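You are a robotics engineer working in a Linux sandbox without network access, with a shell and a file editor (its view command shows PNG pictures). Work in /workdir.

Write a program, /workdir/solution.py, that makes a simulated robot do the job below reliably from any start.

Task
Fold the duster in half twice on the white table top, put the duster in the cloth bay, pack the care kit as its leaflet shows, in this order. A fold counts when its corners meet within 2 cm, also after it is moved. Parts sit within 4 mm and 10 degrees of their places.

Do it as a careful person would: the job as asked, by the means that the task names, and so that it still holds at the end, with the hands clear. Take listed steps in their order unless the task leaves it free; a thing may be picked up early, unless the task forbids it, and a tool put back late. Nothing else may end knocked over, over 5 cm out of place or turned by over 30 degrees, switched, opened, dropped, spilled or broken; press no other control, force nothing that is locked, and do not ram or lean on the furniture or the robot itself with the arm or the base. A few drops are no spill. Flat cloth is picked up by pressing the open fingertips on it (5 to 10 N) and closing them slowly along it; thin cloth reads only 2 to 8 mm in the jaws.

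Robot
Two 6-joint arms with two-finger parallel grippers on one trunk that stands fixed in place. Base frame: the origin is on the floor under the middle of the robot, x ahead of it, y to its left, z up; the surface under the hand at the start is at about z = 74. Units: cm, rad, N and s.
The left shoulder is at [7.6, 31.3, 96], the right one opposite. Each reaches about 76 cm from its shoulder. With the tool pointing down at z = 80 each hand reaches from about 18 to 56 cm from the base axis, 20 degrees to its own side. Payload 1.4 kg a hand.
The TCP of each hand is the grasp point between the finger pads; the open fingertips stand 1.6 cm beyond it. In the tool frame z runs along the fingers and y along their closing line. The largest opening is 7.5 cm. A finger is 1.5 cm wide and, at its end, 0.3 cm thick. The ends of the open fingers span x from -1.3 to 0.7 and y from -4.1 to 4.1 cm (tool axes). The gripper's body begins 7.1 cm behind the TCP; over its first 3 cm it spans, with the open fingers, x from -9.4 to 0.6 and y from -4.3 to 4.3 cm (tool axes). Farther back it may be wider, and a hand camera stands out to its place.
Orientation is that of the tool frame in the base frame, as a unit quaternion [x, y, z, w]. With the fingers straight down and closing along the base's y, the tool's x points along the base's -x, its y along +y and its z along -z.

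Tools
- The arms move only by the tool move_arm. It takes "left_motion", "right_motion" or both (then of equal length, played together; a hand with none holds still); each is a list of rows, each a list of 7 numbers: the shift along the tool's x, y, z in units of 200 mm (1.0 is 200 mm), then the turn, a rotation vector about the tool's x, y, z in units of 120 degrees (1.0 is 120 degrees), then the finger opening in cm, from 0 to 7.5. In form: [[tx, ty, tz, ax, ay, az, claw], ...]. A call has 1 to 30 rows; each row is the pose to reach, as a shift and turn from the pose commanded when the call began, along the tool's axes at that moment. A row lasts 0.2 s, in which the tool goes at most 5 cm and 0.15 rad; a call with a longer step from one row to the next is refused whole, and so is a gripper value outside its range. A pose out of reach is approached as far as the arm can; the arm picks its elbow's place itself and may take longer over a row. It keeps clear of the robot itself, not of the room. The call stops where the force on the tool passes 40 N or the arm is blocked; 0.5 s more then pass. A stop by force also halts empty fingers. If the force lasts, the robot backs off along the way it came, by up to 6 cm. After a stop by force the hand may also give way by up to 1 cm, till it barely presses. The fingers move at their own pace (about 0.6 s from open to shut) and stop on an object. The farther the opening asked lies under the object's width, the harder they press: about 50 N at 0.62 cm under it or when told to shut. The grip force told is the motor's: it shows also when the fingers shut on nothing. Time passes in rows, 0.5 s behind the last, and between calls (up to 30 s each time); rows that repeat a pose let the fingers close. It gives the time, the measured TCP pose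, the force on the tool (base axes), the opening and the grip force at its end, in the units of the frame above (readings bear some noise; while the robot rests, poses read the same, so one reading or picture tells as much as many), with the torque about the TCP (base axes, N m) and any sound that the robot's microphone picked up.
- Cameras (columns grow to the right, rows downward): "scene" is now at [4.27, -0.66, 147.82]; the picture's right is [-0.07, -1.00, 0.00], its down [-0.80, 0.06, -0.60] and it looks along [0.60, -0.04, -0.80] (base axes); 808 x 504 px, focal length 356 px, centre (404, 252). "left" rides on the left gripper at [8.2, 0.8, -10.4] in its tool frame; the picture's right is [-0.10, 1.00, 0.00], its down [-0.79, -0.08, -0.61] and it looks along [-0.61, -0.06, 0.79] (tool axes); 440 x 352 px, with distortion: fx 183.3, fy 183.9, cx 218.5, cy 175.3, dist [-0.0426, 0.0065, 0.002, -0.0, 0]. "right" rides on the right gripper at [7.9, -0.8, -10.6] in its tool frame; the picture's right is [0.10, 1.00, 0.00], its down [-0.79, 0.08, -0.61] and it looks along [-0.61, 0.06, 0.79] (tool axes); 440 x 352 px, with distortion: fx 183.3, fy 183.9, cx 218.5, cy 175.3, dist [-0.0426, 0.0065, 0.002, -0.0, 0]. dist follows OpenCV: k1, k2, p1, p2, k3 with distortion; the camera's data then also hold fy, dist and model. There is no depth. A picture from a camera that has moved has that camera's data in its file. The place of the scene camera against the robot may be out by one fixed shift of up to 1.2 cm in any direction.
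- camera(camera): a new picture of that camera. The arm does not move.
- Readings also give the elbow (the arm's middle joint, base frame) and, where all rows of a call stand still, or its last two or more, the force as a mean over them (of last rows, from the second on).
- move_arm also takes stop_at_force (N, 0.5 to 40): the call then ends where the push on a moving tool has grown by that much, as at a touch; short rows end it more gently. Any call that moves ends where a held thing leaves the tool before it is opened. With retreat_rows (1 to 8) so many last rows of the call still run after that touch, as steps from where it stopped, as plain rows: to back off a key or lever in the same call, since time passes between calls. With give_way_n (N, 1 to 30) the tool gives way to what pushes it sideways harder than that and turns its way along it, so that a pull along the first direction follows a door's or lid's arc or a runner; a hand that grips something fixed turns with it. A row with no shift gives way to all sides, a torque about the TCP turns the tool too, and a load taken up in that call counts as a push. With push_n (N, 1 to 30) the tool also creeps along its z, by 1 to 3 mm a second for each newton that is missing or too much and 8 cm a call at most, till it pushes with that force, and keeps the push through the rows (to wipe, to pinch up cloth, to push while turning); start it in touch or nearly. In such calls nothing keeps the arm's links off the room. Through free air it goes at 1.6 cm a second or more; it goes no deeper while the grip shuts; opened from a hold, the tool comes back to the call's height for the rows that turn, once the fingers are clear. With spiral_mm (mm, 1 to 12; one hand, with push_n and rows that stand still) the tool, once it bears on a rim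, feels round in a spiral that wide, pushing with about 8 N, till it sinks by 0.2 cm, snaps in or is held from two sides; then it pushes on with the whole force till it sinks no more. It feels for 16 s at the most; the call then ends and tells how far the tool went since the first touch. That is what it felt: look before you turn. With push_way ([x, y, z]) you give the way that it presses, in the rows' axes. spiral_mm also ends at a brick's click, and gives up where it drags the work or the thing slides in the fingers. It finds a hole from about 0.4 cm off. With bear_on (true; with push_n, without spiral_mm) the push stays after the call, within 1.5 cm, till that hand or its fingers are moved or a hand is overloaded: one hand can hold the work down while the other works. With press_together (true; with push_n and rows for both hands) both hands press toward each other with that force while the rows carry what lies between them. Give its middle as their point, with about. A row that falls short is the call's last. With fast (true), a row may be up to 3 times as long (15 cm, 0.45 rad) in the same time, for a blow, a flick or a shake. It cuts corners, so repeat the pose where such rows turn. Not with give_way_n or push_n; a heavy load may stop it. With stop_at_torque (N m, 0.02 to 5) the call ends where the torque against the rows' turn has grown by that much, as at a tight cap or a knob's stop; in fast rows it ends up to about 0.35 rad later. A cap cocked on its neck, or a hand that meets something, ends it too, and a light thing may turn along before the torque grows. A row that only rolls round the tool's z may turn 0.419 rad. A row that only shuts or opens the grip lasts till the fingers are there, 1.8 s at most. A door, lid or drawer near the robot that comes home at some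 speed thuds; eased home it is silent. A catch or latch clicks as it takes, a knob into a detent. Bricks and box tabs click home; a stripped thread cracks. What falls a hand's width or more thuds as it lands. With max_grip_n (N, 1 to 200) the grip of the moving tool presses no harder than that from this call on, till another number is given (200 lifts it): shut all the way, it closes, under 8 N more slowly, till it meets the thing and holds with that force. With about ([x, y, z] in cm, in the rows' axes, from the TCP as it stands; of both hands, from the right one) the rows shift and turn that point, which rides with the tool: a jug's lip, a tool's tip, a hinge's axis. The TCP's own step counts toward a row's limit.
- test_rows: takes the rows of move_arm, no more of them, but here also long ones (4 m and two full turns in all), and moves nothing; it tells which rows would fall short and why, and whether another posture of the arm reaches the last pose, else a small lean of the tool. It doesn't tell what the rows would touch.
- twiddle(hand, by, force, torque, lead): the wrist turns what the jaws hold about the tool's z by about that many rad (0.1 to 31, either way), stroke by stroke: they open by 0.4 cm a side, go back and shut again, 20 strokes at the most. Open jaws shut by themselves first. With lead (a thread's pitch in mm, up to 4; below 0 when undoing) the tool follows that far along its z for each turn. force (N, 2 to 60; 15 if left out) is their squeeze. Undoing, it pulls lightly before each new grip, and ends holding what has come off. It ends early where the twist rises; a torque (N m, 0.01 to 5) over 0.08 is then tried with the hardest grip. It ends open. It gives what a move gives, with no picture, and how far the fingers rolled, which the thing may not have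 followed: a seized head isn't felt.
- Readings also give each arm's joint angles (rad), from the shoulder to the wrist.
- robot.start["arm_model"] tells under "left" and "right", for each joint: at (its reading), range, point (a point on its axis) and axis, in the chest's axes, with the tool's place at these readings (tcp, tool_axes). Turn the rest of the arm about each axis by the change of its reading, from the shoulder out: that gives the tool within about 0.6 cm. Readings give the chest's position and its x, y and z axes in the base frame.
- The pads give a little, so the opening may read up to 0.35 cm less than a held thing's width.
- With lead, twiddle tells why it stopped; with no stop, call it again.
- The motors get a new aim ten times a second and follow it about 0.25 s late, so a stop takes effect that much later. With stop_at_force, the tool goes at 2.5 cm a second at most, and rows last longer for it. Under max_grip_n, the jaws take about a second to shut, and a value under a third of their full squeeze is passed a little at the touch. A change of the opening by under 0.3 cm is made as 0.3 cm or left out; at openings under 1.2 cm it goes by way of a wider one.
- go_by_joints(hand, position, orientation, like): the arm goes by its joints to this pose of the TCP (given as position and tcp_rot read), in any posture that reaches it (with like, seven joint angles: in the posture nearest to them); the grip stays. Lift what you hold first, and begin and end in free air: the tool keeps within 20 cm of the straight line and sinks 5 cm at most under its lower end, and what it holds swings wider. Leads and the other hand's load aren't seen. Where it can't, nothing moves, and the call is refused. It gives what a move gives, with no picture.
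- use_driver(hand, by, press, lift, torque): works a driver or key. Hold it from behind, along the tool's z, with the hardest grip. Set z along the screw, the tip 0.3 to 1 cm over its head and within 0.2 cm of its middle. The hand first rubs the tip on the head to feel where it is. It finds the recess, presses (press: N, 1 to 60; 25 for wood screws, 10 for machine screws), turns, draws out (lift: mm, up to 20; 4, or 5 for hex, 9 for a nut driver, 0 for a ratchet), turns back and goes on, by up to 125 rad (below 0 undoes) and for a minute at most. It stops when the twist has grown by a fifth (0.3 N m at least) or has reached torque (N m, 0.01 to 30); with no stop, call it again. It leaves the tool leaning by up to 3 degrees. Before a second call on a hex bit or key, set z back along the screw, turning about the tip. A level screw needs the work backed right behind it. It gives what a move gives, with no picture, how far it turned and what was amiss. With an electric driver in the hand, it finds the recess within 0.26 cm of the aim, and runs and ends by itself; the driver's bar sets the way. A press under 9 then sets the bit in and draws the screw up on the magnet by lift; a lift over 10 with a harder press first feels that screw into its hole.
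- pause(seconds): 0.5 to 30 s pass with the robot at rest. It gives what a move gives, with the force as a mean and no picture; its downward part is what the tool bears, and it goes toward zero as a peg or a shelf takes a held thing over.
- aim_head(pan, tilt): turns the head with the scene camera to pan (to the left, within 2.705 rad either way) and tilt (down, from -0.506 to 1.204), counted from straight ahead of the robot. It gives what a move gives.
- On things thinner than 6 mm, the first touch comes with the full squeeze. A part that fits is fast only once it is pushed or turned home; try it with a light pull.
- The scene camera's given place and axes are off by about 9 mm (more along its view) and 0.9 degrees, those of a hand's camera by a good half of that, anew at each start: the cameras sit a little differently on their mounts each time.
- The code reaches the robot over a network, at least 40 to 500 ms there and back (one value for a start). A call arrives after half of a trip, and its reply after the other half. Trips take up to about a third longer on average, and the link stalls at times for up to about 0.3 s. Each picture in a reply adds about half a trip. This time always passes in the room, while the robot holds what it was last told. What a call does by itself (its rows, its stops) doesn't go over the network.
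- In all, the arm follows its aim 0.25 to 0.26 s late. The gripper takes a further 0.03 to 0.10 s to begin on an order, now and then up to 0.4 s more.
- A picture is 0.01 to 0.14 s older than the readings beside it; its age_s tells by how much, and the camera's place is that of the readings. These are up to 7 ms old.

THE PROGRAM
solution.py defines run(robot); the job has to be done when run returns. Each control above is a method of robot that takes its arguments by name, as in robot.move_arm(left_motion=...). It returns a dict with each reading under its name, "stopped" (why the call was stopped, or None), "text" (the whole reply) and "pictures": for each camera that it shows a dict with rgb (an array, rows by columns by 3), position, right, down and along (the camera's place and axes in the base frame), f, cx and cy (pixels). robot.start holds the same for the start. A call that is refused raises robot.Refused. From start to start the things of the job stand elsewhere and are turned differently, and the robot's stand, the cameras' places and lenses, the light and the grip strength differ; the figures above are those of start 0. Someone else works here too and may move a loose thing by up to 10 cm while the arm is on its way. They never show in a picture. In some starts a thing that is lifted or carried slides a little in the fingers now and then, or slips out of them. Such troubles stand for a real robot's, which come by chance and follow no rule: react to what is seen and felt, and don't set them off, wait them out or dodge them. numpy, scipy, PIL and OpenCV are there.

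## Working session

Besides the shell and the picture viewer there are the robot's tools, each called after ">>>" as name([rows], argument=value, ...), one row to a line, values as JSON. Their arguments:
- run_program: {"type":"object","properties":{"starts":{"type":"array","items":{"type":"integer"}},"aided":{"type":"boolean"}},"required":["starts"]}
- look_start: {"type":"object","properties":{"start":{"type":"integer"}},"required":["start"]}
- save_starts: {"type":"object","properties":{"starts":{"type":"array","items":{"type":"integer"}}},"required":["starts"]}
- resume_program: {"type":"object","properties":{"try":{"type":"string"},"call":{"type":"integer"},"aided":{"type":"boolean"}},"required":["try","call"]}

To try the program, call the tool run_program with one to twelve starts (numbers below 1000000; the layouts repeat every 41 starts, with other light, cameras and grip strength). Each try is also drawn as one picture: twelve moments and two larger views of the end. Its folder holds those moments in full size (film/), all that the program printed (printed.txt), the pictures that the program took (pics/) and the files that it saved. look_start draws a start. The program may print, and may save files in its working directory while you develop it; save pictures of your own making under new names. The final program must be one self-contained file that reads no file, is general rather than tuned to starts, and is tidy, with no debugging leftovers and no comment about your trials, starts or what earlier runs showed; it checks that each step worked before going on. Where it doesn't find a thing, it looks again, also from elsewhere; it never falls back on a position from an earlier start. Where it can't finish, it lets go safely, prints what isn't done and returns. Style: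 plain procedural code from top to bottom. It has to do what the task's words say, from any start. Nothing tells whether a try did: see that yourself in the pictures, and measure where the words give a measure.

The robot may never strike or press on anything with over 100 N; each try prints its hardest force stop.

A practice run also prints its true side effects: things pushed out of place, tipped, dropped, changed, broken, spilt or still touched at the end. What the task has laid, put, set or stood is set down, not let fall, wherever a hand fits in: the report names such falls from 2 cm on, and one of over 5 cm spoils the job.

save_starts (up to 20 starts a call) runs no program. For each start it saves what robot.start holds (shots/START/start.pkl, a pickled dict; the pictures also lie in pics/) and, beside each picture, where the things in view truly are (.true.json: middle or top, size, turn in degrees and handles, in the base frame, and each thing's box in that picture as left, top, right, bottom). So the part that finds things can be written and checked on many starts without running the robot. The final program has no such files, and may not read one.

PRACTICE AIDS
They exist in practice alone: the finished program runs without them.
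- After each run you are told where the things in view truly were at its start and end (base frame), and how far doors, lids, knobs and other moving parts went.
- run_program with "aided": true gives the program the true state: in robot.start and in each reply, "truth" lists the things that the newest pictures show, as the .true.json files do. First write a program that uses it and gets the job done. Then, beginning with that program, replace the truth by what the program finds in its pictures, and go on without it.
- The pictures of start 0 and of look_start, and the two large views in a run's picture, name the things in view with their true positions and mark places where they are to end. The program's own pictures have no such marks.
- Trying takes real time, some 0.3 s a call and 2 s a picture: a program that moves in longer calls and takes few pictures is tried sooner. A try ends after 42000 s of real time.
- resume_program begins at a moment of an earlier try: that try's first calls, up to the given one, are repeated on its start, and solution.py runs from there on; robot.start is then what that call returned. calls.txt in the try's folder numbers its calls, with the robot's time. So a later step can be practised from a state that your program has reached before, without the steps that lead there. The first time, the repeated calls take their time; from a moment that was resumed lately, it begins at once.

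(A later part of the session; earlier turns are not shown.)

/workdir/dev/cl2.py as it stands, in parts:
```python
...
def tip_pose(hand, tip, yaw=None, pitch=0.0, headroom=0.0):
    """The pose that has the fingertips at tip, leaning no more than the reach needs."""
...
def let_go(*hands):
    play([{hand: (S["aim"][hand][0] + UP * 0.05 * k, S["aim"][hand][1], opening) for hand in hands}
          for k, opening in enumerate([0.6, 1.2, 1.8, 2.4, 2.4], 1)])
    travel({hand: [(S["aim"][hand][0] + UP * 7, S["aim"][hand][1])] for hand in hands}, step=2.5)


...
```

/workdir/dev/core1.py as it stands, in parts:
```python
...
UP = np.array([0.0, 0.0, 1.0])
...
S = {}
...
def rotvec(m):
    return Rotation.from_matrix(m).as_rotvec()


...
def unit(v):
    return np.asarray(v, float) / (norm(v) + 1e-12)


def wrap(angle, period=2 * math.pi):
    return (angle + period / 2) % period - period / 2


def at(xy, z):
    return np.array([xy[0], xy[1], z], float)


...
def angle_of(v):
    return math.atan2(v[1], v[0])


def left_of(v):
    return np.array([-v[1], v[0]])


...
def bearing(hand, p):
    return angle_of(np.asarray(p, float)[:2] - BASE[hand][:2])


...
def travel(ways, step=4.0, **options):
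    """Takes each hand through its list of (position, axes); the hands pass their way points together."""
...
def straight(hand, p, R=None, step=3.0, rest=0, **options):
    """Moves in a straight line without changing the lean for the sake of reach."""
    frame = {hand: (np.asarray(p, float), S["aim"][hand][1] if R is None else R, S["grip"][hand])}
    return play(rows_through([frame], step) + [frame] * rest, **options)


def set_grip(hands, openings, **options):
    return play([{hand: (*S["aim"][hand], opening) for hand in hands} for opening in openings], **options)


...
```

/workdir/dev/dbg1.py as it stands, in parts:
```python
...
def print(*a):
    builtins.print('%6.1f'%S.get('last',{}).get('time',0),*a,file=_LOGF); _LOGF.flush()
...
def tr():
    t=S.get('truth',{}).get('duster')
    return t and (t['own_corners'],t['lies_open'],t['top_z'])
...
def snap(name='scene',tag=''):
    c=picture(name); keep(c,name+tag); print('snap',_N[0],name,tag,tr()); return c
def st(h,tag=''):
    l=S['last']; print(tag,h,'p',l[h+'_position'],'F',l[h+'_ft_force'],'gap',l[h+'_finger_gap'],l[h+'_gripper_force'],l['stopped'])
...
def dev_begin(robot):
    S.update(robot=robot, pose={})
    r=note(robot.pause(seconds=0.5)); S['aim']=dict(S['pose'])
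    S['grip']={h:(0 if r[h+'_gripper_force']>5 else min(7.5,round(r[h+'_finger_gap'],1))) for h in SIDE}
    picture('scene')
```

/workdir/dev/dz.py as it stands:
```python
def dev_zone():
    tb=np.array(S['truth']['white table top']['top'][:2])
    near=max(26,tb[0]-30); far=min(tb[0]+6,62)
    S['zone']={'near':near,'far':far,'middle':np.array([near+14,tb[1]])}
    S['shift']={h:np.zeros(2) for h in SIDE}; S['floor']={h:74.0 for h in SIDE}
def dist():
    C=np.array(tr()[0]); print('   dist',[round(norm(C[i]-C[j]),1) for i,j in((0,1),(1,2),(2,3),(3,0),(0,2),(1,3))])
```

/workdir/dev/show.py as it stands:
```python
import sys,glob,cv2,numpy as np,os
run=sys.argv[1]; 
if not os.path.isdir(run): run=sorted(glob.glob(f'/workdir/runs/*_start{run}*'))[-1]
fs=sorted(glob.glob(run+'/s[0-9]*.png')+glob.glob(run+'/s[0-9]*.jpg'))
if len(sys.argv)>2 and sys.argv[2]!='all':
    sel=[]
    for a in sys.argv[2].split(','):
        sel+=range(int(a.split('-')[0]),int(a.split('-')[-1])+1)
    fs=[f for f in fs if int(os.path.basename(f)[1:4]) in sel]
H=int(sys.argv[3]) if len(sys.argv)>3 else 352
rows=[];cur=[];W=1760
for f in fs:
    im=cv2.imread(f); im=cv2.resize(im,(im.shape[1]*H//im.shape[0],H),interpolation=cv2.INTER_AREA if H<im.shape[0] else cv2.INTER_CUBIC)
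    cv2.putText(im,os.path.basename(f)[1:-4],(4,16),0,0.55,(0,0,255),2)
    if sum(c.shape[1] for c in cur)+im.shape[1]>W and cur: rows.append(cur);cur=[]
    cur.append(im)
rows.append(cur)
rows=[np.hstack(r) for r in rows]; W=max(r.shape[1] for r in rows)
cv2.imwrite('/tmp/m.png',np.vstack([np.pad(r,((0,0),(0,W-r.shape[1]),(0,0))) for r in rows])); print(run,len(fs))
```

```bash
cd /workdir; for s in 3 9 12 20 21; do echo == $s; grep -E "felt|pinch|TRIAL|PLAY|dist" runs/014_start$s/log.txt | sed -e 's/ None$//' -e "s/hand out of reach, approached as far as the arm can//" | cut -c1-130 | head -16; done; python3 dev/show.py runs/014_start12 all 240
```

```text
== 3
  13.3 felt left p [41.34, 1.89, 75.68] F [-0.2, 0.1, 4.1] gap 2.96 0.8
  21.4 pinch left p [43.59, -2.72, 75.81] F [0.3, -1.1, 5.5] gap 0.15 52.1
  29.4 felt right p [38.61, -25.26, 75.48] F [-0.9, -0.5, 3.8] gap 2.96 0.0
  37.5 pinch right p [39.09, -19.74, 75.62] F [1.0, 0.4, 8.0] gap 0.0 40.3
  39.6    PLAY None ['right : row 2 (row 2: the arm would meet the other arm; short by 1.6 cm and 0.0 rad)']
  40.5    PLAY None ["right : row 1 (row 1: the arm would meet the robot's body; short by 0.0 cm and 0.0 rad)"]
  41.5    PLAY None ["right : row 1 (row 1: the arm would meet the robot's body; short by 0.0 cm and 0.0 rad)"]
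  41.5 pinch right p [39.16, -19.25, 79.21] F [0.3, 0.4, -0.6] gap 0.0 40.1
  43.6    PLAY None ['right : row 2 (row 2: the arm would meet the other arm; short by 1.9 cm and 0.0 rad)']
  44.5    PLAY None ["right : row 1 (row 1: the arm would meet the robot's body; short by 0.0 cm and 0.0 rad)"]
  45.7    PLAY None ["right : row 2 (row 2: the arm would meet the robot's body; short by 0.0 cm and 0.0 rad)"]
  45.7 pinch right p [39.25, -18.71, 81.35] F [0.0, -0.1, 0.8] gap 0.0 39.5
  57.1    dist [7.0, 23.8, 5.4, 19.1, 21.1, 23.1]
  68.1    dist [11.4, 20.4, 7.1, 14.4, 16.6, 21.9]
  77.8 felt right p [24.45, 5.53, 75.81] F [-0.8, -0.4, 5.8] gap 3.48 0.2
  79.7 TRIAL diag yaw 1.515864367282147 out [-1.    0.05]
== 9
  14.5 felt left p [53.2, -3.58, 78.23] F [1.0, -1.7, 4.8] gap 3.08 0.1
  22.9 pinch left p [52.15, -6.01, 78.03] F [-1.1, 0.0, 6.3] gap 0.0 36.5
  30.0 pinch left p [52.02, -6.82, 77.54] F [-0.9, 0.6, 6.1] gap 0.0 37.1
  37.4 pinch left p [52.21, -7.96, 75.27] F [-2.3, 1.5, 3.6] gap 0.0 39.2
  46.0 felt right p [45.57, -30.13, 75.52] F [0.9, 0.5, 4.4] gap 3.04 0.1
  55.6 pinch right p [44.44, -24.91, 75.66] F [0.3, 0.0, 7.5] gap 0.14 46.3
  68.6    dist [20.6, 9.2, 24.4, 15.5, 21.0, 17.9]
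  81.2    dist [14.6, 6.8, 18.5, 20.2, 20.1, 13.4]
  91.4 felt right p [25.83, -33.59, 75.9] F [-0.1, -0.3, 1.3] gap 3.53 0.1
  93.5 TRIAL diag yaw 1.2190625968059832 out [-0.94  0.34]
 100.6 pinch right p [30.05, -35.58, 75.6] F [-0.4, 0.6, 7.9] gap 0.16 43.4
 110.6 TRIAL edge yaw 0.6771088800484676 out [-0.99  0.11]
 117.8 pinch right p [29.44, -35.76, 75.62] F [-0.5, 0.3, 10.7] gap 0.2 51.6
 127.5 TRIAL across yaw 0.3159199665334111 out [-0.95 -0.31]
 134.0 pinch right p [27.18, -36.52, 75.62] F [0.9, -0.9, 10.2] gap 0.18 49.9
 146.8 TRIAL diag2 yaw -1.2910740174987678 out [-0.96 -0.28]
== 12
  16.7 felt left p [44.23, 1.39, 75.82] F [-1.0, 0.9, 2.9] gap 3.06 0.0
  25.5    PLAY stopped in row 11 (left hand): the held thing left the tool; the commanded pose is now the measured one []
  29.1 pinch left p [43.61, -3.63, 76.0] F [0.1, -0.6, 7.2] gap 0.2 45.5
  39.2 felt right p [41.72, -26.17, 75.58] F [-0.3, 0.1, 4.8] gap 3.02 0.0
  48.8 pinch right p [43.6, -20.96, 75.71] F [0.6, -0.5, 7.5] gap 0.18 49.7
  55.5    dist [18.1, 21.0, 11.7, 26.4, 15.9, 31.0]
  68.8    dist [23.9, 23.5, 15.1, 29.1, 14.1, 32.8]
  78.8 felt right p [30.44, -24.92, 75.76] F [0.3, 0.4, 0.4] gap 3.53 0.1
  81.5 TRIAL diag yaw -1.2084591400404534 out [-0.94 -0.35]
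  97.6 pinch right p [34.3, -22.96, 75.27] F [0.3, -0.9, 6.8] gap 0.0 16.4
 113.4 TRIAL edge yaw 1.5124147329408024 out [-0.75 -0.66]
 120.3 pinch right p [36.72, -22.7, 75.66] F [-1.4, -0.2, 7.3] gap 0.0 39.1
 134.1 TRIAL across yaw 0.3460797495909248 out [-0.94 -0.34]
 141.8 pinch right p [36.28, -21.87, 75.7] F [-0.1, 0.6, 7.4] gap 0.0 39.0
 156.3 TRIAL diag2 yaw -1.2599523282699132 out [-0.95 -0.31]
 173.7 pinch right p [35.47, -22.23, 75.21] F [-0.5, -1.6, 8.1] gap 0.0 0.3
== 20
  12.9 felt left p [60.27, 23.28, 75.71] F [1.9, 0.9, 3.2] gap 3.04 0.0
  21.6 pinch left p [62.29, 18.37, 75.83] F [-2.4, 0.0, 5.6] gap 0.16 57.7
  31.6 felt right p [53.32, -4.9, 75.84] F [-0.2, -0.4, 3.2] gap 3.04 0.1
  33.9    PLAY None ["right : row 2 (row 2: the arm can't take that pose from this posture; short by 1.0 cm and 0.0 rad)"]
  35.6    PLAY None ["right : row 2 (row 2: the arm can't take that pose from this posture; short by 1.7 cm and 0.017 rad)"]
  41.7 pinch right p [52.03, -1.46, 75.95] F [-0.2, -0.2, 6.9] gap 0.0 44.1
  44.3    PLAY None ["right : row 1 (row 1: the arm can't take that pose from this posture; short by 0.7 cm and 0.0 rad)"]
  48.6 pinch right p [51.84, -0.78, 75.95] F [0.0, -0.4, 6.8] gap 0.0 39.6
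  51.2    PLAY None ["right : row 1 (row 1: the arm can't take that pose from this posture; short by 1.2 cm and 0.0 rad)"]
  56.3 pinch right p [51.96, -0.21, 75.94] F [-1.5, -1.8, 5.8] gap 0.0 44.9
  68.9    dist [13.0, 28.0, 17.6, 24.8, 15.9, 33.0]
  80.9    dist [8.1, 21.9, 14.3, 23.8, 14.0, 29.8]
  92.3 felt right p [39.29, 17.41, 77.63] F [-0.1, 0.1, 2.9] gap 3.5 0.1
  94.6 TRIAL diag yaw 1.6829644715636938 out [-0.99 -0.11]
 102.8 pinch right p [39.45, 13.4, 76.07] F [-2.0, -0.8, 5.3] gap 0.0 44.5
 114.4 TRIAL edge yaw 0.3800792840082361 out [-0.92  0.39]
== 21
  13.8    PLAY None ["left : row 2 (row 2: the arm can't take that pose from this posture; short by 0.9 cm and 0.0 rad)"]
  16.8 felt left p [47.4, -4.25, 76.41] F [2.7, -2.7, -0.3] gap 3.01 0.0
  19.4    PLAY None ["left : row 1 (row 1: the arm can't take that pose from this posture; short by 1.8 cm and 0.017 rad)"]
  21.3    PLAY None ["left : row 1 (row 1: the arm can't take that pose from this posture; short by 1.8 cm and 0.0 rad)"]
  26.2 pinch left p [47.3, -4.55, 75.6] F [3.1, -1.3, 4.4] gap 0.0 39.7
  28.9    PLAY None ["left : row 2 (row 2: the arm can't take that pose from this posture; short by 1.1 cm and 0.0 rad)"]
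  37.3    PLAY None ['left : row 12 (row 12: joint 3 at its end (1 is at the shoulder); short by 0.0 cm and 0.0 rad)']
  39.2 pinch left p [46.09, -6.29, 75.69] F [0.2, 0.6, 4.5] gap 0.0 44.0
  42.3    PLAY None ["left : row 1 (row 1: the arm can't take that pose from this posture; short by 0.8 cm and 0.0 rad)"]
  48.4 pinch left p [46.07, -6.73, 75.62] F [-1.3, 1.5, 6.3] gap 0.0 43.7
  58.5 felt right p [50.35, -29.26, 75.53] F [-0.8, 0.1, 4.2] gap 3.04 0.0
  68.1 pinch right p [52.22, -24.24, 75.73] F [0.0, -0.1, 6.5] gap 0.16 54.4
  83.6    dist [20.9, 21.4, 16.9, 20.5, 14.7, 26.9]
  96.2    dist [23.8, 9.4, 18.2, 25.6, 17.9, 26.6]
 107.7 felt right p [27.82, -26.59, 75.88] F [0.6, -0.2, 0.5] gap 3.5 0.1
 110.3 TRIAL diag yaw 1.3651935248795257 out [-0.98  0.2 ]
runs/014_start12 17
```

View /tmp/m.png

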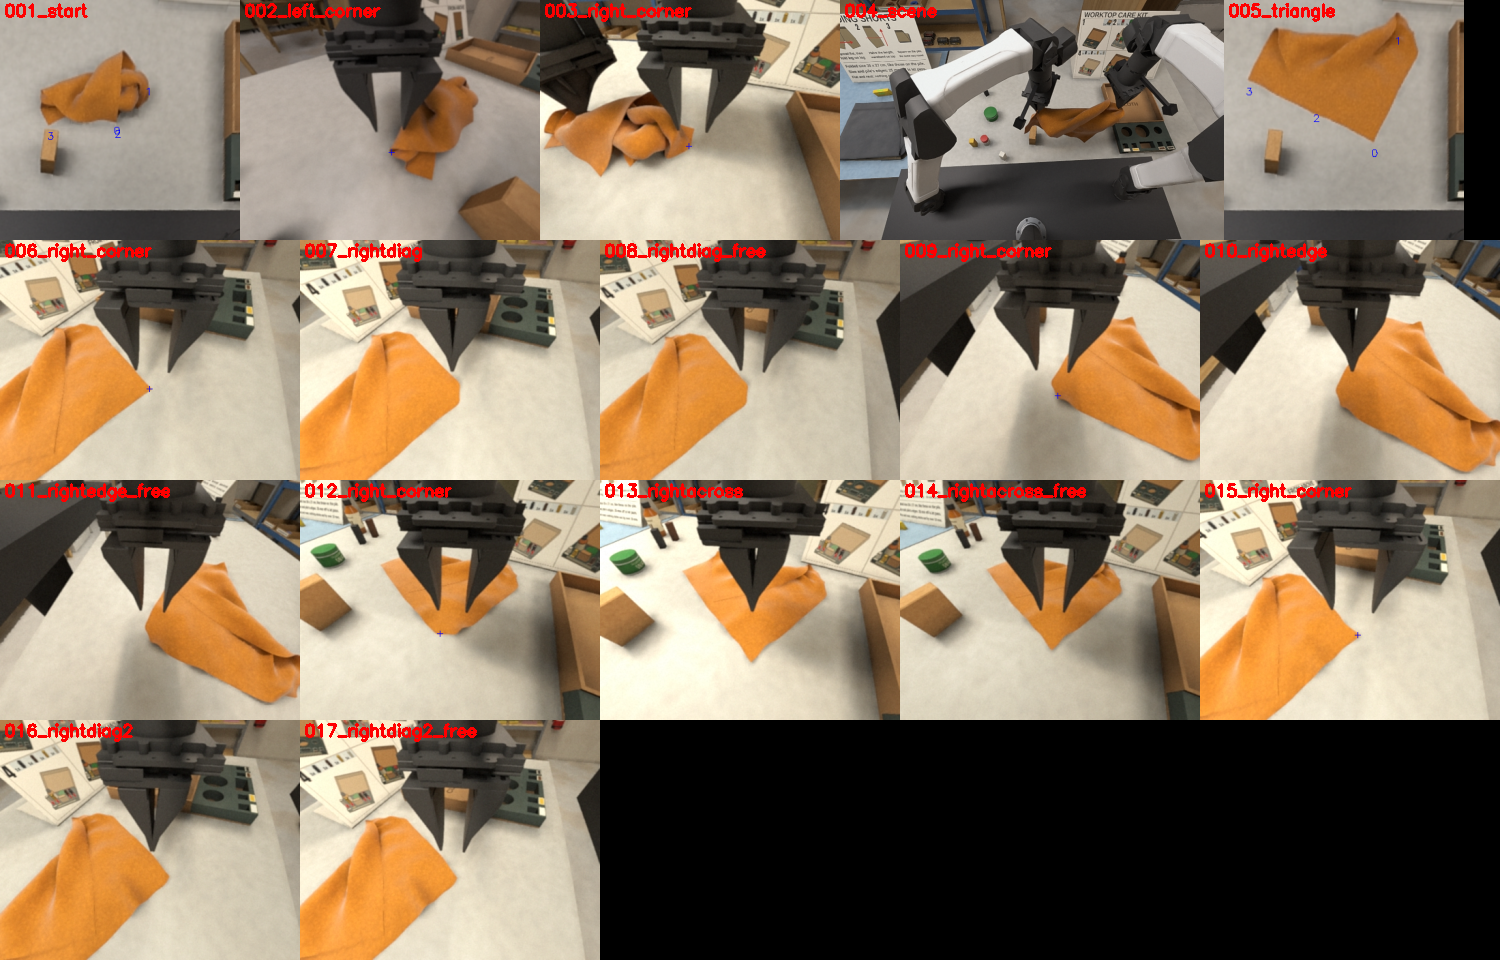

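```bash
cd /workdir; sed -n '38,100p' runs/014_start12/log.txt | head -0; awk 'f||/triangle/{f=1;print}' runs/014_start12/log.txt | cut -c1-170; awk '$2>78 && $2<106' runs/014_start12/calls.txt | tr '\n' ';'; python3 - <<'E'
import cv2,numpy as np,glob
r='runs/014_start12/'
fs=sorted(glob.glob(r+'s0*.png'))[5:17]
ims=[cv2.resize(cv2.imread(f)[160:280,160:280],None,fx=2.4,fy=2.4,interpolation=cv2.INTER_CUBIC) for f in fs]
cv2.imwrite('/tmp/m.png',np.vstack([np.hstack(ims[:6]),np.hstack(ims[6:])]))
E
```

```text
  68.8 top 5 triangle ([[33.0, -23.2, 74.1], [56.4, -28.1, 74.1], [40.2, -11.1, 74.2], [45.8, 2.9, 74.1]], 0.6, 77.2)
  68.8    dist [23.9, 23.5, 15.1, 29.1, 14.1, 32.8]
  73.4 corner right 0 [ 32.74 -23.79] z 73.8800127984642 guess [ 35.99 -22.73]
  78.8 felt right p [30.44, -24.92, 75.76] F [0.3, 0.4, 0.4] gap 3.53 0.1 None
  81.5 corner right 1 [ 32.68 -23.39] z 74.06011826671343 guess [ 35.99 -22.73]
  81.5 TRIAL diag yaw -1.2084591400404534 out [-0.94 -0.35]
  97.6 pinch right p [34.3, -22.96, 75.27] F [0.3, -0.9, 6.8] gap 0.0 16.4 None
  97.6    asked [ 33.61 -23.04  74.06] got [ 34.34 -22.95  73.67]
  99.0 up right p [33.52, -23.01, 77.79] F [-0.4, -0.3, -1.7] gap 0.0 16.8 None
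 100.4 snap 7 right diag ([[34.5, -22.5, 74.1], [56.4, -28.0, 74.1], [40.0, -11.2, 74.2], [45.8, 2.8, 74.1]], 0.6, 77.0)
 106.3 snap 8 right diag_free ([[34.5, -22.5, 74.1], [56.4, -28.0, 74.1], [40.0, -11.2, 74.2], [45.8, 2.8, 74.1]], 0.6, 77.0)
 113.4 corner right 0 [ 34.89 -23.95] z 74.06011826671343 guess [ 35.89 -22.67]
 113.4 TRIAL edge yaw 1.5124147329408024 out [-0.75 -0.66]
 120.3 pinch right p [36.72, -22.7, 75.66] F [-1.4, -0.2, 7.3] gap 0.0 39.1 None
 120.3    asked [ 36.38 -22.62  74.06] got [ 36.72 -22.72  74.06]
 121.8 up right p [36.61, -22.83, 77.94] F [0.1, 0.2, -0.7] gap 0.0 38.1 None
 123.2 snap 10 right edge ([[35.4, -22.6, 74.1], [56.4, -28.0, 74.1], [40.0, -11.3, 74.2], [45.8, 2.8, 74.1]], 0.59, 77.0)
 129.4 snap 11 right edge_free ([[35.4, -22.6, 74.1], [56.4, -28.0, 74.1], [40.0, -11.3, 74.2], [45.8, 2.8, 74.1]], 0.59, 77.0)
 134.1 corner right 0 [ 34.7  -22.48] z 74.06011826671343 guess [ 37.4 -23.1]
 134.1 TRIAL across yaw 0.3460797495909248 out [-0.94 -0.34]
 141.8 pinch right p [36.28, -21.87, 75.7] F [-0.1, 0.6, 7.4] gap 0.0 39.0 None
 141.8    asked [ 36.02 -22.    74.06] got [ 36.3  -21.86  74.1 ]
 143.2 up right p [35.84, -21.89, 77.67] F [0.9, -0.2, -1.4] gap 0.0 38.4 None
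 144.6 snap 13 right across ([[32.8, -22.8, 74.5], [56.4, -28.0, 74.1], [40.0, -11.2, 74.2], [45.8, 2.8, 74.1]], 0.6, 77.0)
 151.0 snap 14 right across_free ([[32.8, -22.8, 74.5], [56.4, -28.0, 74.1], [40.0, -11.2, 74.2], [45.8, 2.8, 74.1]], 0.6, 77.0)
 156.3 corner right 0 [ 32.45 -23.39] z 74.06011826671343 guess [ 35.64 -23.33]
 156.3 TRIAL diag2 yaw -1.2599523282699132 out [-0.95 -0.31]
 173.7 pinch right p [35.47, -22.23, 75.21] F [-0.5, -1.6, 8.1] gap 0.0 0.3 None
 173.7    asked [ 34.83 -22.63  74.06] got [ 35.5  -22.19  73.61]
 175.1 up right p [34.67, -22.41, 77.5] F [0.6, 0.8, -0.7] gap 0.0 0.1 None
 176.4 snap 16 right diag2 ([[33.5, -22.3, 74.6], [56.4, -28.0, 74.1], [40.0, -11.3, 74.2], [45.8, 2.8, 74.1]], 0.59, 77.0)
 182.6 snap 17 right diag2_free ([[33.5, -22.3, 74.6], [56.4, -28.0, 74.1], [40.0, -11.3, 74.2], [45.8, 2.8, 74.1]], 0.59, 77.0)
39 78.8 s move_arm;40 80.2 s move_arm;41 81.5 s move_arm;42 81.9 s camera;43 83.8 s move_arm;44 97.6 s move_arm;45 99.0 s move_arm;46 100.4 s move_arm;47 100.9 s camera;48 102.7 s move_arm;49 104.7 s move_arm;
```

View /tmp/m.png

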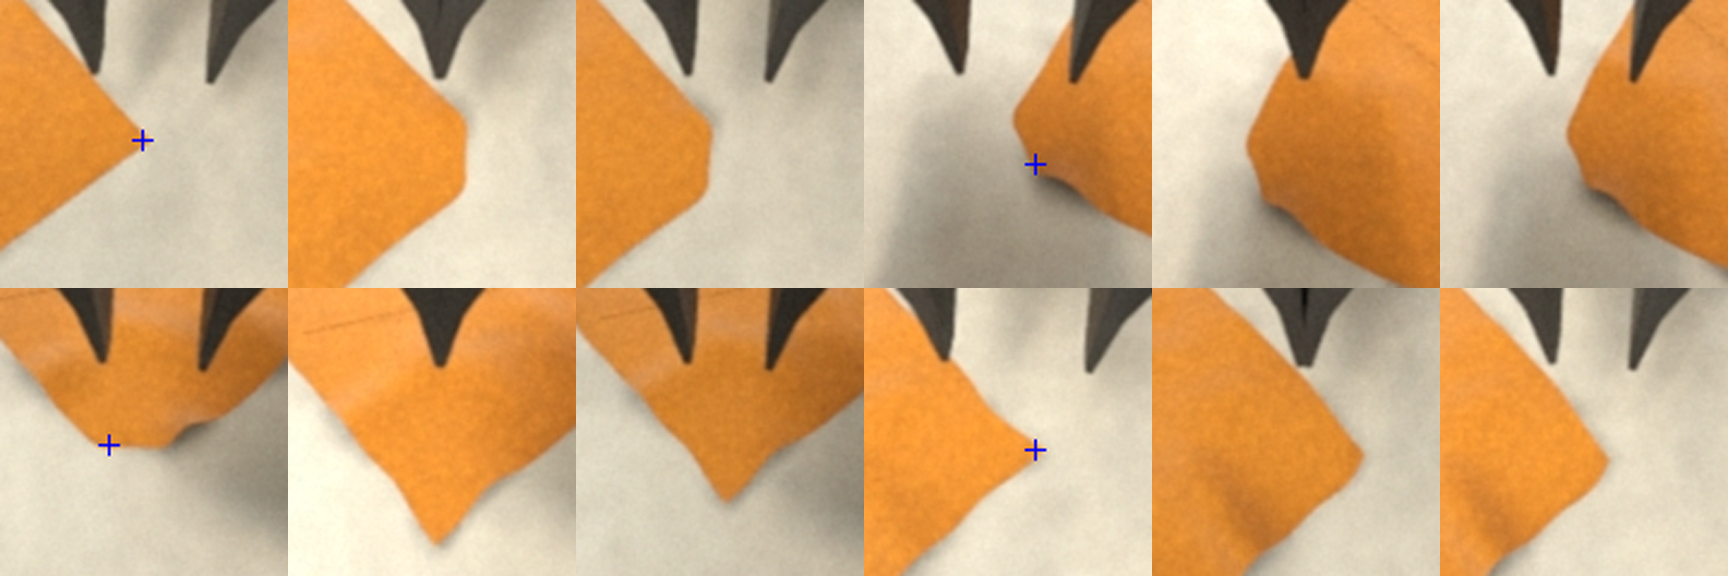

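```bash
cd /workdir/dev; awk '$2>66 && $2<72' ../runs/014_start12/calls.txt; cat > e6.py <<'E'
def trial(h,name,xy,yaw,w,z=74.0,drop=2.5):
    b=bearing(h,xy); yaw=b+wrap(yaw-b,math.pi)
    p,R=tip_pose(h,at(xy,z),yaw,headroom=6); S['grip'][h]=w
    print('TRIAL',name,xy,'yaw',yaw,'pitch',math.acos(-R[2,2]))
    here=S['aim'][h]
    travel({h:[(at(here[0],max(here[0][2],84)),here[1]),(p+UP*8,R),(p+UP*2,R)]})
    straight(h,p-UP*drop,R,step=1.0,rest=2); st(h,'press'); print('   T',S['last'][h+'_wrist_torque'],'rot',np.degrees(rotvec(R.T@S['pose'][h][1])))
    snap(h,name+'0')
    for a,b in ((w,w*0.5),(w*0.5,0)):
        gs=[float(v) for v in np.linspace(a,b,4)[1:]]
        set_grip([h],gs+[gs[-1]]); st(h,'close'); snap(h,name+'c')
    straight(h,p+UP*6,R); st(h,'up'); snap(h,name+'up')
    straight(h,p+UP*0.5,R); let_go(h); snap(h,name+'free')
def run(robot):
    dev_begin(robot); dev_zone()
    C=np.array(tr()[0])[:,:2]; e=unit(C[3]-C[0]); n=-left_of(e)
    trial('right','corner',C[0]+unit(e+n)*3.2,angle_of(e+n),5.0)
    C=np.array(tr()[0])[:,:2]
    trial('right','perp',C[0]+e*9+n*3.2,angle_of(e),5.0)
    C=np.array(tr()[0])[:,:2]; e=unit(C[3]-C[0]); n=-left_of(e)
    trial('left','par',C[3]-e*3.5+n*1.2,angle_of(n),5.0)
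E
cat core1.py dbg1.py cl2.py dz.py e6.py > ../solution.py
```

```text
34 68.8 s move_arm
35 69.3 s camera
```

>>> resume_program(try="014_start12", call=35, aided=true)

```text
start 12: the program ran to its end; ended at 138 s after 41 calls; force stops 0; side effects: none; picture: runs/015_start12/film.png
truly, at the start (base frame, cm): duster middle [42.4, -13.5, 76.0], its own corners [[37.6, -16.2, 74.3], [45.8, -22.8, 74.1], [36.9, -16.3, 74.4], [36.5, -2.3, 74.1]], 23% lying open; white table top top [51.0, -17.0, 74.0], turned -90.0 degrees; cloth bay top [44.5, -49.5, 74.4], turned -90.0 degrees; worktop oil bottle middle [61.1, 29.4, 79.6], turned -97.0 degrees; green beeswax tin middle [41.2, 16.0, 76.3], turned 34.0 degrees; touch up pot middle [28.5, 17.6, 76.9], turned 148.0 degrees; cork block middle [29.4, -2.3, 77.7], turned 172.0 degrees; brown filler stick middle [60.0, 19.8, 77.0], turned -166.0 degrees; white filler stick middle [21.5, 10.1, 77.0], turned -27.0 degrees; black filler stick middle [53.8, 19.3, 77.0], turned -145.0 degrees; yellow filler stick middle [27.7, 22.5, 77.0], turned 180.0 degrees; care kit caddy middle [38.1, -49.5, 75.7], turned -90.0 degrees; folded shorts middle [36.0, 63.8, 76.4], turned -89.0 degrees; folded shorts middle [35.4, 62.9, 74.8], turned -91.0 degrees; care kit leaflet middle [69.9, -46.5, 87.3], turned -94.0 degrees
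truly, at the end (base frame, cm): duster middle [45.4, -17.4, 74.7], its own corners [[31.8, -21.5, 74.2], [54.9, -29.0, 74.1], [37.7, -13.9, 75.7], [40.1, 0.3, 74.1]], 54% lying open; white table top top [51.0, -17.0, 74.0], turned -90.0 degrees; cloth bay top [44.5, -49.5, 74.4], turned -90.0 degrees; worktop oil bottle middle [61.1, 29.4, 79.6], turned -97.0 degrees; green beeswax tin middle [41.2, 16.0, 76.3], turned 34.0 degrees; touch up pot middle [28.5, 17.6, 76.9], turned 148.0 degrees; cork block middle [29.4, -2.3, 77.7], turned 172.0 degrees; brown filler stick middle [60.0, 19.8, 77.0], turned -166.0 degrees; white filler stick middle [21.5, 10.1, 77.0], turned -27.0 degrees; black filler stick middle [53.8, 19.3, 77.0], turned -145.0 degrees; yellow filler stick middle [27.7, 22.5, 77.0], turned 180.0 degrees; care kit caddy middle [38.1, -49.5, 75.7], turned -90.0 degrees; care kit leaflet middle [69.9, -46.5, 87.3], turned -94.0 degrees
```

```bash
cd /workdir; cut -c1-170 runs/015_start12/log.txt; cat > dev/zoom.py <<'E'
import cv2,numpy as np,glob,sys,os
r=sorted(glob.glob('/workdir/runs/'+sys.argv[1]+'*'))[-1]; n=int(sys.argv[2]) if len(sys.argv)>2 else 5
fs=[f for f in sorted(glob.glob(r+'/s[0-9]*.png')) if cv2.imread(f).shape[:2]==(352,440)]
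if len(sys.argv)>3: fs=[f for f in fs if any(k in os.path.basename(f) for k in sys.argv[3].split(','))]
ims=[]
for f in fs:
    im=cv2.resize(cv2.imread(f)[140:290,140:300],None,fx=2,fy=2,interpolation=cv2.INTER_CUBIC); cv2.putText(im,os.path.basename(f)[1:-4],(4,16),0,0.55,(255,0,0),2); ims.append(im)
while len(ims)%n: ims.append(ims[0]*0)
cv2.imwrite('/tmp/m.png',np.vstack([np.hstack(ims[i:i+n]) for i in range(0,len(ims),n)]))
E
python3 dev/zoom.py 015
```

```text
  71.0 TRIAL corner [ 36.03 -22.16] yaw 0.32944271037229095 pitch 0.0
  78.0 press right p [36.12, -22.01, 75.71] F [-3.7, -0.2, 16.5] gap 5.0 0.0 None
  78.0    T [-0.37, -0.12, -0.02] rot [-0.06 -0.36  0.23]
  78.0 snap 1 right corner0 ([[33.0, -23.2, 74.1], [56.4, -28.1, 74.1], [40.2, -11.1, 74.2], [45.8, 2.9, 74.1]], 0.6, 77.2)
  80.7 close right p [36.34, -22.18, 75.68] F [-0.8, -0.7, 15.7] gap 2.54 0.0 None
  80.7 snap 2 right cornerc ([[33.1, -22.8, 74.5], [56.4, -28.1, 74.1], [40.0, -11.4, 74.2], [45.4, 2.6, 74.1]], 0.58, 77.2)
  83.8 close right p [36.42, -22.2, 75.68] F [-1.4, 0.6, 15.8] gap 0.22 32.4 None
  83.8 snap 3 right cornerc ([[33.1, -23.2, 75.2], [56.4, -28.2, 74.1], [39.9, -12.0, 74.2], [44.1, 2.0, 74.1]], 0.56, 77.1)
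  86.2 up right p [35.86, -22.37, 81.56] F [-0.8, -0.5, -1.3] gap 0.22 32.4 None
  86.2 snap 4 right cornerup ([[32.5, -23.3, 81.0], [55.8, -29.2, 74.1], [38.7, -13.5, 75.0], [42.5, 0.6, 74.1]], 0.53, 81.1)
  91.9 snap 5 right cornerfree ([[32.3, -24.0, 75.2], [55.7, -29.1, 74.1], [38.7, -13.6, 74.2], [42.5, 0.6, 74.1]], 0.55, 77.2)
  91.9 TRIAL perp [ 39.14 -17.33] yaw 1.1148408737697395 pitch 0.0
  97.8 press right p [39.2, -17.16, 75.72] F [-2.3, -2.1, 12.9] gap 5.0 0.2 None
  97.8    T [0.16, 0.27, 0.01] rot [ 0.21 -0.55  0.28]
  97.8 snap 6 right perp0 ([[32.3, -24.0, 75.1], [55.7, -29.1, 74.1], [38.7, -13.6, 74.2], [42.5, 0.6, 74.1]], 0.55, 77.2)
 101.1 close right p [39.51, -17.12, 75.71] F [-1.1, -1.3, 12.0] gap 2.48 0.1 None
 101.1 snap 7 right perpc ([[31.8, -24.2, 74.4], [55.7, -29.1, 74.1], [38.7, -13.7, 74.2], [42.3, 0.5, 74.1]], 0.56, 77.1)
 109.0 close right p [39.46, -17.1, 75.69] F [-1.6, -0.2, 15.1] gap 0.74 16.7 None
 109.0 snap 8 right perpc ([[31.5, -22.9, 74.1], [55.6, -29.0, 74.1], [38.2, -13.7, 74.4], [41.1, 0.2, 74.1]], 0.55, 77.1)
 111.9 up right p [39.0, -17.34, 81.71] F [1.4, 0.2, -0.5] gap 0.18 49.7 None
 111.9 snap 9 right perpup ([[31.0, -20.9, 77.6], [55.0, -29.1, 74.1], [39.5, -13.1, 80.2], [39.6, -0.1, 74.1]], 0.51, 81.6)
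 117.8 snap 10 right perpfree ([[31.8, -21.5, 74.2], [54.9, -29.0, 74.1], [37.7, -13.9, 75.7], [40.1, 0.3, 74.1]], 0.54, 77.1)
 117.8 TRIAL par [39.98 -3.4 ] yaw -0.3637881896290892 pitch 0.0
 122.5    PLAY None ['left hand out of reach, approached as far as the arm can: row 14 (row 14: the arm would meet the other arm; short by 2.4 cm and 0.017 rad)']
 123.7    PLAY None ['left hand out of reach, approached as far as the arm can: row 1 (row 1: the arm would meet the other arm; short by 0.8 cm and 0.0 rad)']
 123.7 press left p [38.28, 2.28, 85.52] F [-0.6, 0.8, 0.3] gap 4.99 0.0 None
 123.7    T [0.03, 0.0, -0.02] rot [ 1.05 -1.24 -1.15]
 123.7 snap 11 left par0 ([[31.8, -21.5, 74.2], [54.9, -29.0, 74.1], [37.7, -13.9, 75.7], [40.1, 0.3, 74.1]], 0.54, 77.1)
 126.6 close left p [38.24, 2.29, 85.31] F [1.7, 0.1, 0.5] gap 2.48 0.0 None
 126.6 snap 12 left parc ([[31.8, -21.5, 74.2], [54.9, -29.0, 74.1], [37.7, -13.9, 75.7], [40.1, 0.3, 74.1]], 0.54, 77.1)
 129.3 close left p [38.18, 2.38, 85.3] F [-0.3, 0.1, -1.0] gap 0.0 38.4 None
 129.3 snap 13 left parc ([[31.8, -21.5, 74.2], [54.9, -29.0, 74.1], [37.7, -13.9, 75.7], [40.1, 0.3, 74.1]], 0.54, 77.1)
 131.3    PLAY None ['left hand out of reach, approached as far as the arm can: row 1 (row 1: the arm would meet the other arm; short by 2.4 cm and 0.017 rad)']
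 131.3 up left p [38.18, 2.38, 85.3] F [-0.8, 0.9, 0.6] gap 0.0 38.1 None
 131.3 snap 14 left parup ([[31.8, -21.5, 74.2], [54.9, -29.0, 74.1], [37.7, -13.9, 75.7], [40.1, 0.3, 74.1]], 0.54, 77.1)
 133.2    PLAY None ['left hand out of reach, approached as far as the arm can: row 1 (row 1: the arm would meet the other arm; short by 2.8 cm and 0.0 rad)']
 137.1 snap 15 left parfree ([[31.8, -21.5, 74.2], [54.9, -29.0, 74.1], [37.7, -13.9, 75.7], [40.1, 0.3, 74.1]], 0.54, 77.1)
```

View /tmp/m.png

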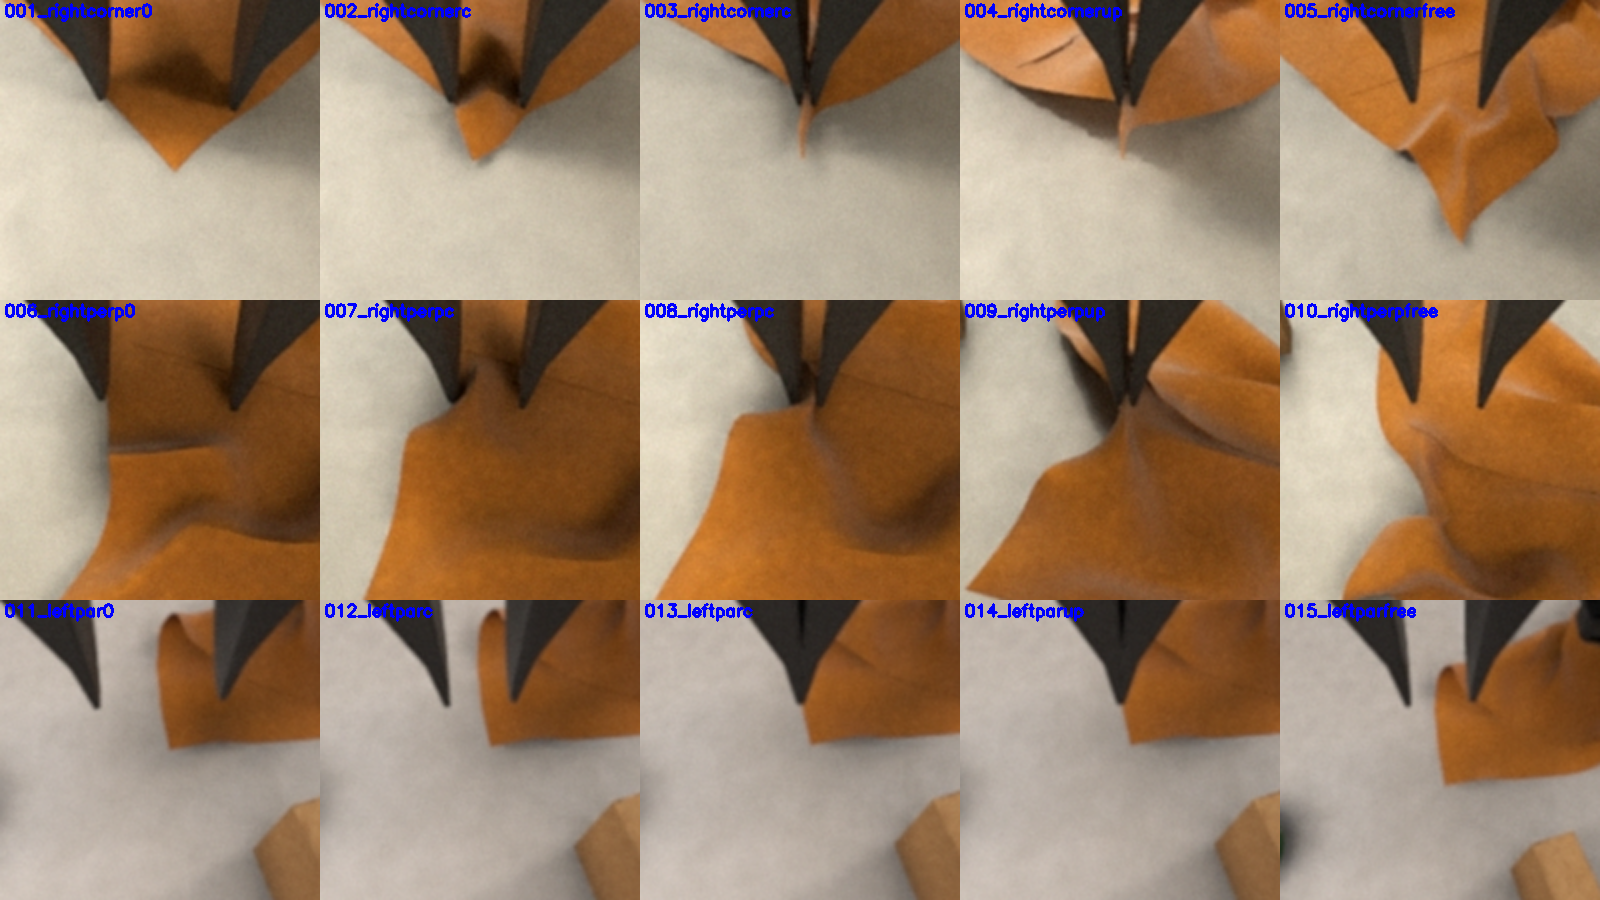

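```bash
cd /workdir/dev; python3 -c "import cv2;print(cv2.__version__,hasattr(cv2,'SIFT_create'))"; cat t6.py; cat t7.py; cat t3.py
```

```text
4.12.0 True
exec(open('core0.py').read()); exec(open('vis0.py').read())
import pickle
from scipy.optimize import least_squares
np.set_printoptions(suppress=True,precision=2,linewidth=200)
res=[];acc={}
for s in range(31):
    d=pickle.load(open(f'../shots/{s}/start.pkl','rb'))
    for h in SIDE:
        cam=camera_of(d['pictures'][h]); p=np.array(d[h+'_position']);R=Rot.from_quat(d[h+'_tcp_rot']).as_matrix()
        cam=dict(cam,p=R.T@(cam['p']-p),R=R.T@cam['R'])
        g=cv2.resize(cam['rgb'].max(2),None,fx=4,fy=4,interpolation=cv2.INTER_CUBIC)
        tips=[]
        for sg in(1,-1):
            u=project(cam,[0.6,sg*3.87,1.6]); u4=((u+.5)*4).astype(int)
            roi=g[u4[1]-70:u4[1]+90,u4[0]-70:u4[0]+70]
            lo=np.percentile(roi,8);hi=np.percentile(roi[:40],50)
            n,lab,stt,_=cv2.connectedComponentsWithStats((roi<(lo+hi)/2).astype(np.uint8))
            k=1+np.argmax(stt[1:,4]); ys,xs=np.nonzero(lab==k)
            if ys.min()<3 or hi<110: break
            tips.append((np.array([xs[ys<ys.min()+4].mean(),ys.min()-.5])+u4-70+.5)/4-.5)
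        if len(tips)<2: continue
        r=least_squares(lambda x:(project(dict(cam,p=cam['p']+x),[[0.6,3.87,1.6],[0.6,-3.87,1.6]])-tips).ravel(),np.zeros(3))
        if abs(r.fun).max()<1 and abs(r.x).max()<1.5:
            res.append(r.x); c=dict(cam,p=cam['p']+r.x)
            acc.setdefault(h,[]).append(c)
res=np.array(res);print(len(res),res.mean(0),np.median(res,0),res.std(0),abs(res).max(0))
pickle.dump(acc,open('/tmp/acc.pkl','wb'))
k=40;ims=[]
for h in SIDE:
  row=[]
  for sg in(1,-1):
    Z,X=np.meshgrid(-8+np.arange(10*k)/k,-10+np.arange(11*k+20)/k,indexing='ij')
    im=np.median([sample(c['rgb'],project(c,np.stack([X,0*X+sg*3.75,Z],-1))) for c in acc[h]],0).astype(np.uint8)
    im=(np.sqrt(im/255)*255).astype(np.uint8)
    for a in range(12): cv2.line(im,(a*k,0),(a*k,999),(255,0,0) if a!=10 else (0,0,255),1); cv2.line(im,(0,a*k),(999,a*k),(255,0,0) if a!=8 else (0,0,255),1)
    row.append(im)
  Z,Y=np.meshgrid(-8+np.arange(10*k)/k,-8+np.arange(16*k)/k,indexing='ij')
  im=np.median([sample(c['rgb'],project(c,np.stack([0*Y+0.6,Y,Z],-1))) for c in acc[h]],0).astype(np.uint8)
  im=(np.sqrt(im/255)*255).astype(np.uint8)
  for a in range(16): cv2.line(im,(a*k,0),(a*k,999),(255,0,0) if a!=8 else (0,0,255),1); cv2.line(im,(0,a*k),(999,a*k),(255,0,0) if a!=8 else (0,0,255),1)
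  ims.append(np.hstack(row+[im]))
cv2.imwrite('/tmp/m.png',np.vstack(ims))
from t3 import *
V=pickle.load(open('/tmp/V2.pkl','rb'))
def fk(q,hand='right'):
    Rz=rot([0,0,q[0]]); p=BASE[hand]+Rz@[SHOULDER_OUT,0,0]
    p=p+Rz@rot([0,q[1],0])@[0,0,UPPER]; p=p+Rz@rot([0,q[1]+q[2]-FORE_BEND,0])@[0,0,FORE]
    aim=q[1]+q[2]+q[3]; p=p+Rz@rot([0,aim,0])@[0,0,WRIST_LINK]
    R=Rz@rot([0,aim-math.pi,0])@rot([q[4],0,0])@np.diag([-1.,1,-1])@rot([0,0,q[5]])
    return p-R@WRIST_IN_TOOL,R
for s in (0,1,5):
    W=[v for v in V if v['s']==s]
    def res(x):
        out=[]
        for v in W:
            l=v['l']['last'];p=np.array(l['right_position']);R=Rot.from_quat(l['right_tcp_rot']).as_matrix()
            q=joints_for('right',p,R); p1,R1=fk(q+x[:6])
            cam=v['cam']; cp=p1+R1@(R.T@(cam['p']-p)+x[6:9]); cR=R1@rot(x[9:12])@R.T@cam['R']
            t=moved(cam,v['x']); 
            look=p+[0,0,-6]; loc=t['R'].T@(look-t['p'])
            out.append(np.r_[(cp+cR@loc-look)/0.15,np.degrees(rotvec(cR@t['R'].T))/0.4])
        return np.r_[np.ravel(out),x[:6]/0.04,x[6:9]/0.4,x[9:]/0.006]
    r=least_squares(res,np.zeros(12),loss='soft_l1')
    print(s,'joints',np.degrees(r.x[:6]),'mount',r.x[6:9],np.degrees(r.x[9:]))
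    print(np.c_[[v['i'] for v in W],r.fun[:-12].reshape(-1,6)*([.15]*3+[.4]*3)])
exec(open('core0.py').read()); exec(open('vis0.py').read())
import pickle
from scipy.optimize import least_squares
np.set_printoptions(suppress=True,precision=2,linewidth=200)
def rect(cx,cy,hx,hy,z,n=(6,6),sides=(0,1,2,3)):
    P=[];N=[]
    for s in sides:
        k=n[s%2]; t=((np.arange(k)+.5)/k*2-1)*(0.8 if k<10 else 0.95)
        if s%2==0:
            sg=1 if s==0 else -1
            P+=[[cx+sg*hx,cy+a*hy,z] for a in t];N+=[[sg,0,0]]*k
        else:
            sg=1 if s==1 else -1
            P+=[[cx+a*hx,cy+sg*hy,z] for a in t];N+=[[0,sg,0]]*k
    return np.array(P,float),np.array(N,float)
def circ(cx,cy,r,z,n=24):
    a=np.arange(n)*2*np.pi/n; N=np.stack([np.cos(a),np.sin(a),0*a],1)
    return N*r+[cx,cy,z],N
names='zf xb yb rb rt rp xs y1 y2 hs cx cy xl lx ly wall'.split()
M0=np.array([3.2,-8.7,6.8,2.3,3.0,1.7,-14.93,5.44,9.13,1.02,1.43,2.96,-16.75,0.55,1.32,0.5])
def model(m):
    zf,xb,yb,rb,rt,rp,xs,y1,y2,hs,cx,cy,xl,lx,ly,wall=m; lx=.55
    E=[circ(xb,yb,rb,zf),circ(xb,0,rt,zf),circ(xb,-yb,rp,zf),rect(xs,0,cx,cy,zf,(8,4))]
    for y in(y1,y2,-y1,-y2): E+=[rect(xs,y,hs,hs,zf,(3,3)),rect(xl,y,lx,ly,zf,(4,2),(0,1,3))]
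    E+=[rect(6.35,0,11,11,3.4,(20,20),(0,1,3)),rect(6.35,0,11-wall,11-wall,3.4,(20,20)),rect(-11,0,6.35,11,zf,(20,12),(1,2,3))]
    return np.vstack([e[0] for e in E]),np.vstack([e[1] for e in E])
def gripper_mask(cam):
    g=cv2.GaussianBlur(cam['rgb'],(0,0),1).astype(float)
    m=np.zeros(g.shape[:2],np.uint8)
    for poly in ([(160,143),(172,150),(168,260),(260,260),(255,158),(266,150),(345,250),(345,352),(60,352),(60,245)],):
        cv2.fillPoly(m,[np.array(poly)],1)
    return cv2.dilate(m,np.ones((15,15),np.uint8))
def find(cam,P,N,reach):
    u=project(cam,P); t=project(cam,P+0.05*np.cross(N,UP))-u; t/=np.linalg.norm(t,axis=1)[:,None]
    n=np.stack([-t[:,1],t[:,0]],1)
    s=np.arange(-reach-1,reach+1.01,0.5)
    im=cam['sq']
    prof=sum(sample(im,u[:,None]+s[None,:,None]*n[:,None]+k*t[:,None]) for k in(-1,0,1))/3
    g=np.linalg.norm(prof[:,2:]-prof[:,:-2],axis=2); s=s[1:-1]
    i=np.argmax((g*np.exp(-0.5*(s/reach)**2))[:,1:-1],1)+1; k=np.arange(len(P))
    a,b,c=g[k,i-1],g[k,i],g[k,i+1]
    off=s[i]+0.5*np.clip(0.5*(a-c)/np.minimum(a-2*b+c,-1e-6),-1,1)
    ok=(u[:,0]>6)&(u[:,0]<433)&(u[:,1]>6)&(u[:,1]<345)&(b>0.35)&(b>=a)&(b>=c)
    ui=np.clip(u.round().astype(int),0,[439,351]); ok&=cam['mask'][ui[:,1],ui[:,0]]==0
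    return u+off[:,None]*n,n,ok
def fit(cam,P,N,x,reaches):
    for reach in reaches:
        q,n,ok=find(moved(cam,x),P,N,reach)
        r=least_squares(lambda x:((project(moved(cam,x),P[ok])-q[ok])*n[ok]).sum(1),x,loss='cauchy',f_scale=reach/5,x_scale=[1,1,1,.03,.03,.03]); x=r.x
    return x,(np.abs(r.fun)<0.6).sum(),ok.sum()
if __name__=='__main__':
  V=[]
  for s,c in ((0,[43.1,-34.5,74]),(1,[43.1,-39.5,74]),(5,[43.1,-44.5,74])):
    L=pickle.load(open(f'../runs/005_start{s}/log.pkl','rb'))
    P,N=model(M0);P=P+c
    prev=None
    for i,l in enumerate(L):
        if l['hand']!='right' or l['tag']: continue
        cam=camera_of(l['cam']); cam['sq']=np.sqrt(cam['rgb'].astype(np.float32)+4); cam['mask']=gripper_mask(cam)
        best=None; rng=np.random.default_rng(0)
        for k in range(25):
            x0=np.r_[rng.normal(0,.5,3),rng.normal(0,.035,3)]
            if prev is not None and k<12: x0=prev+x0*0.4*(k>0)
            try: x,good,n=fit(cam,P,N,x0,(10,7,4,2,1.5))
            except Exception: continue
            if best is None or good>best[1]: best=(x,good,n)
            if good>0.8*n and n>100: break
        if best[1]>60 and best[1]>.7*best[2]: prev=best[0]; V.append(dict(s=s,i=i,cam=cam,c=np.array(c),x=best[0],l=l))
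        print(s,i,best[0][:3],np.degrees(best[0][3:]),best[1:])
  pickle.dump(V,open('/tmp/V.pkl','wb'))
```

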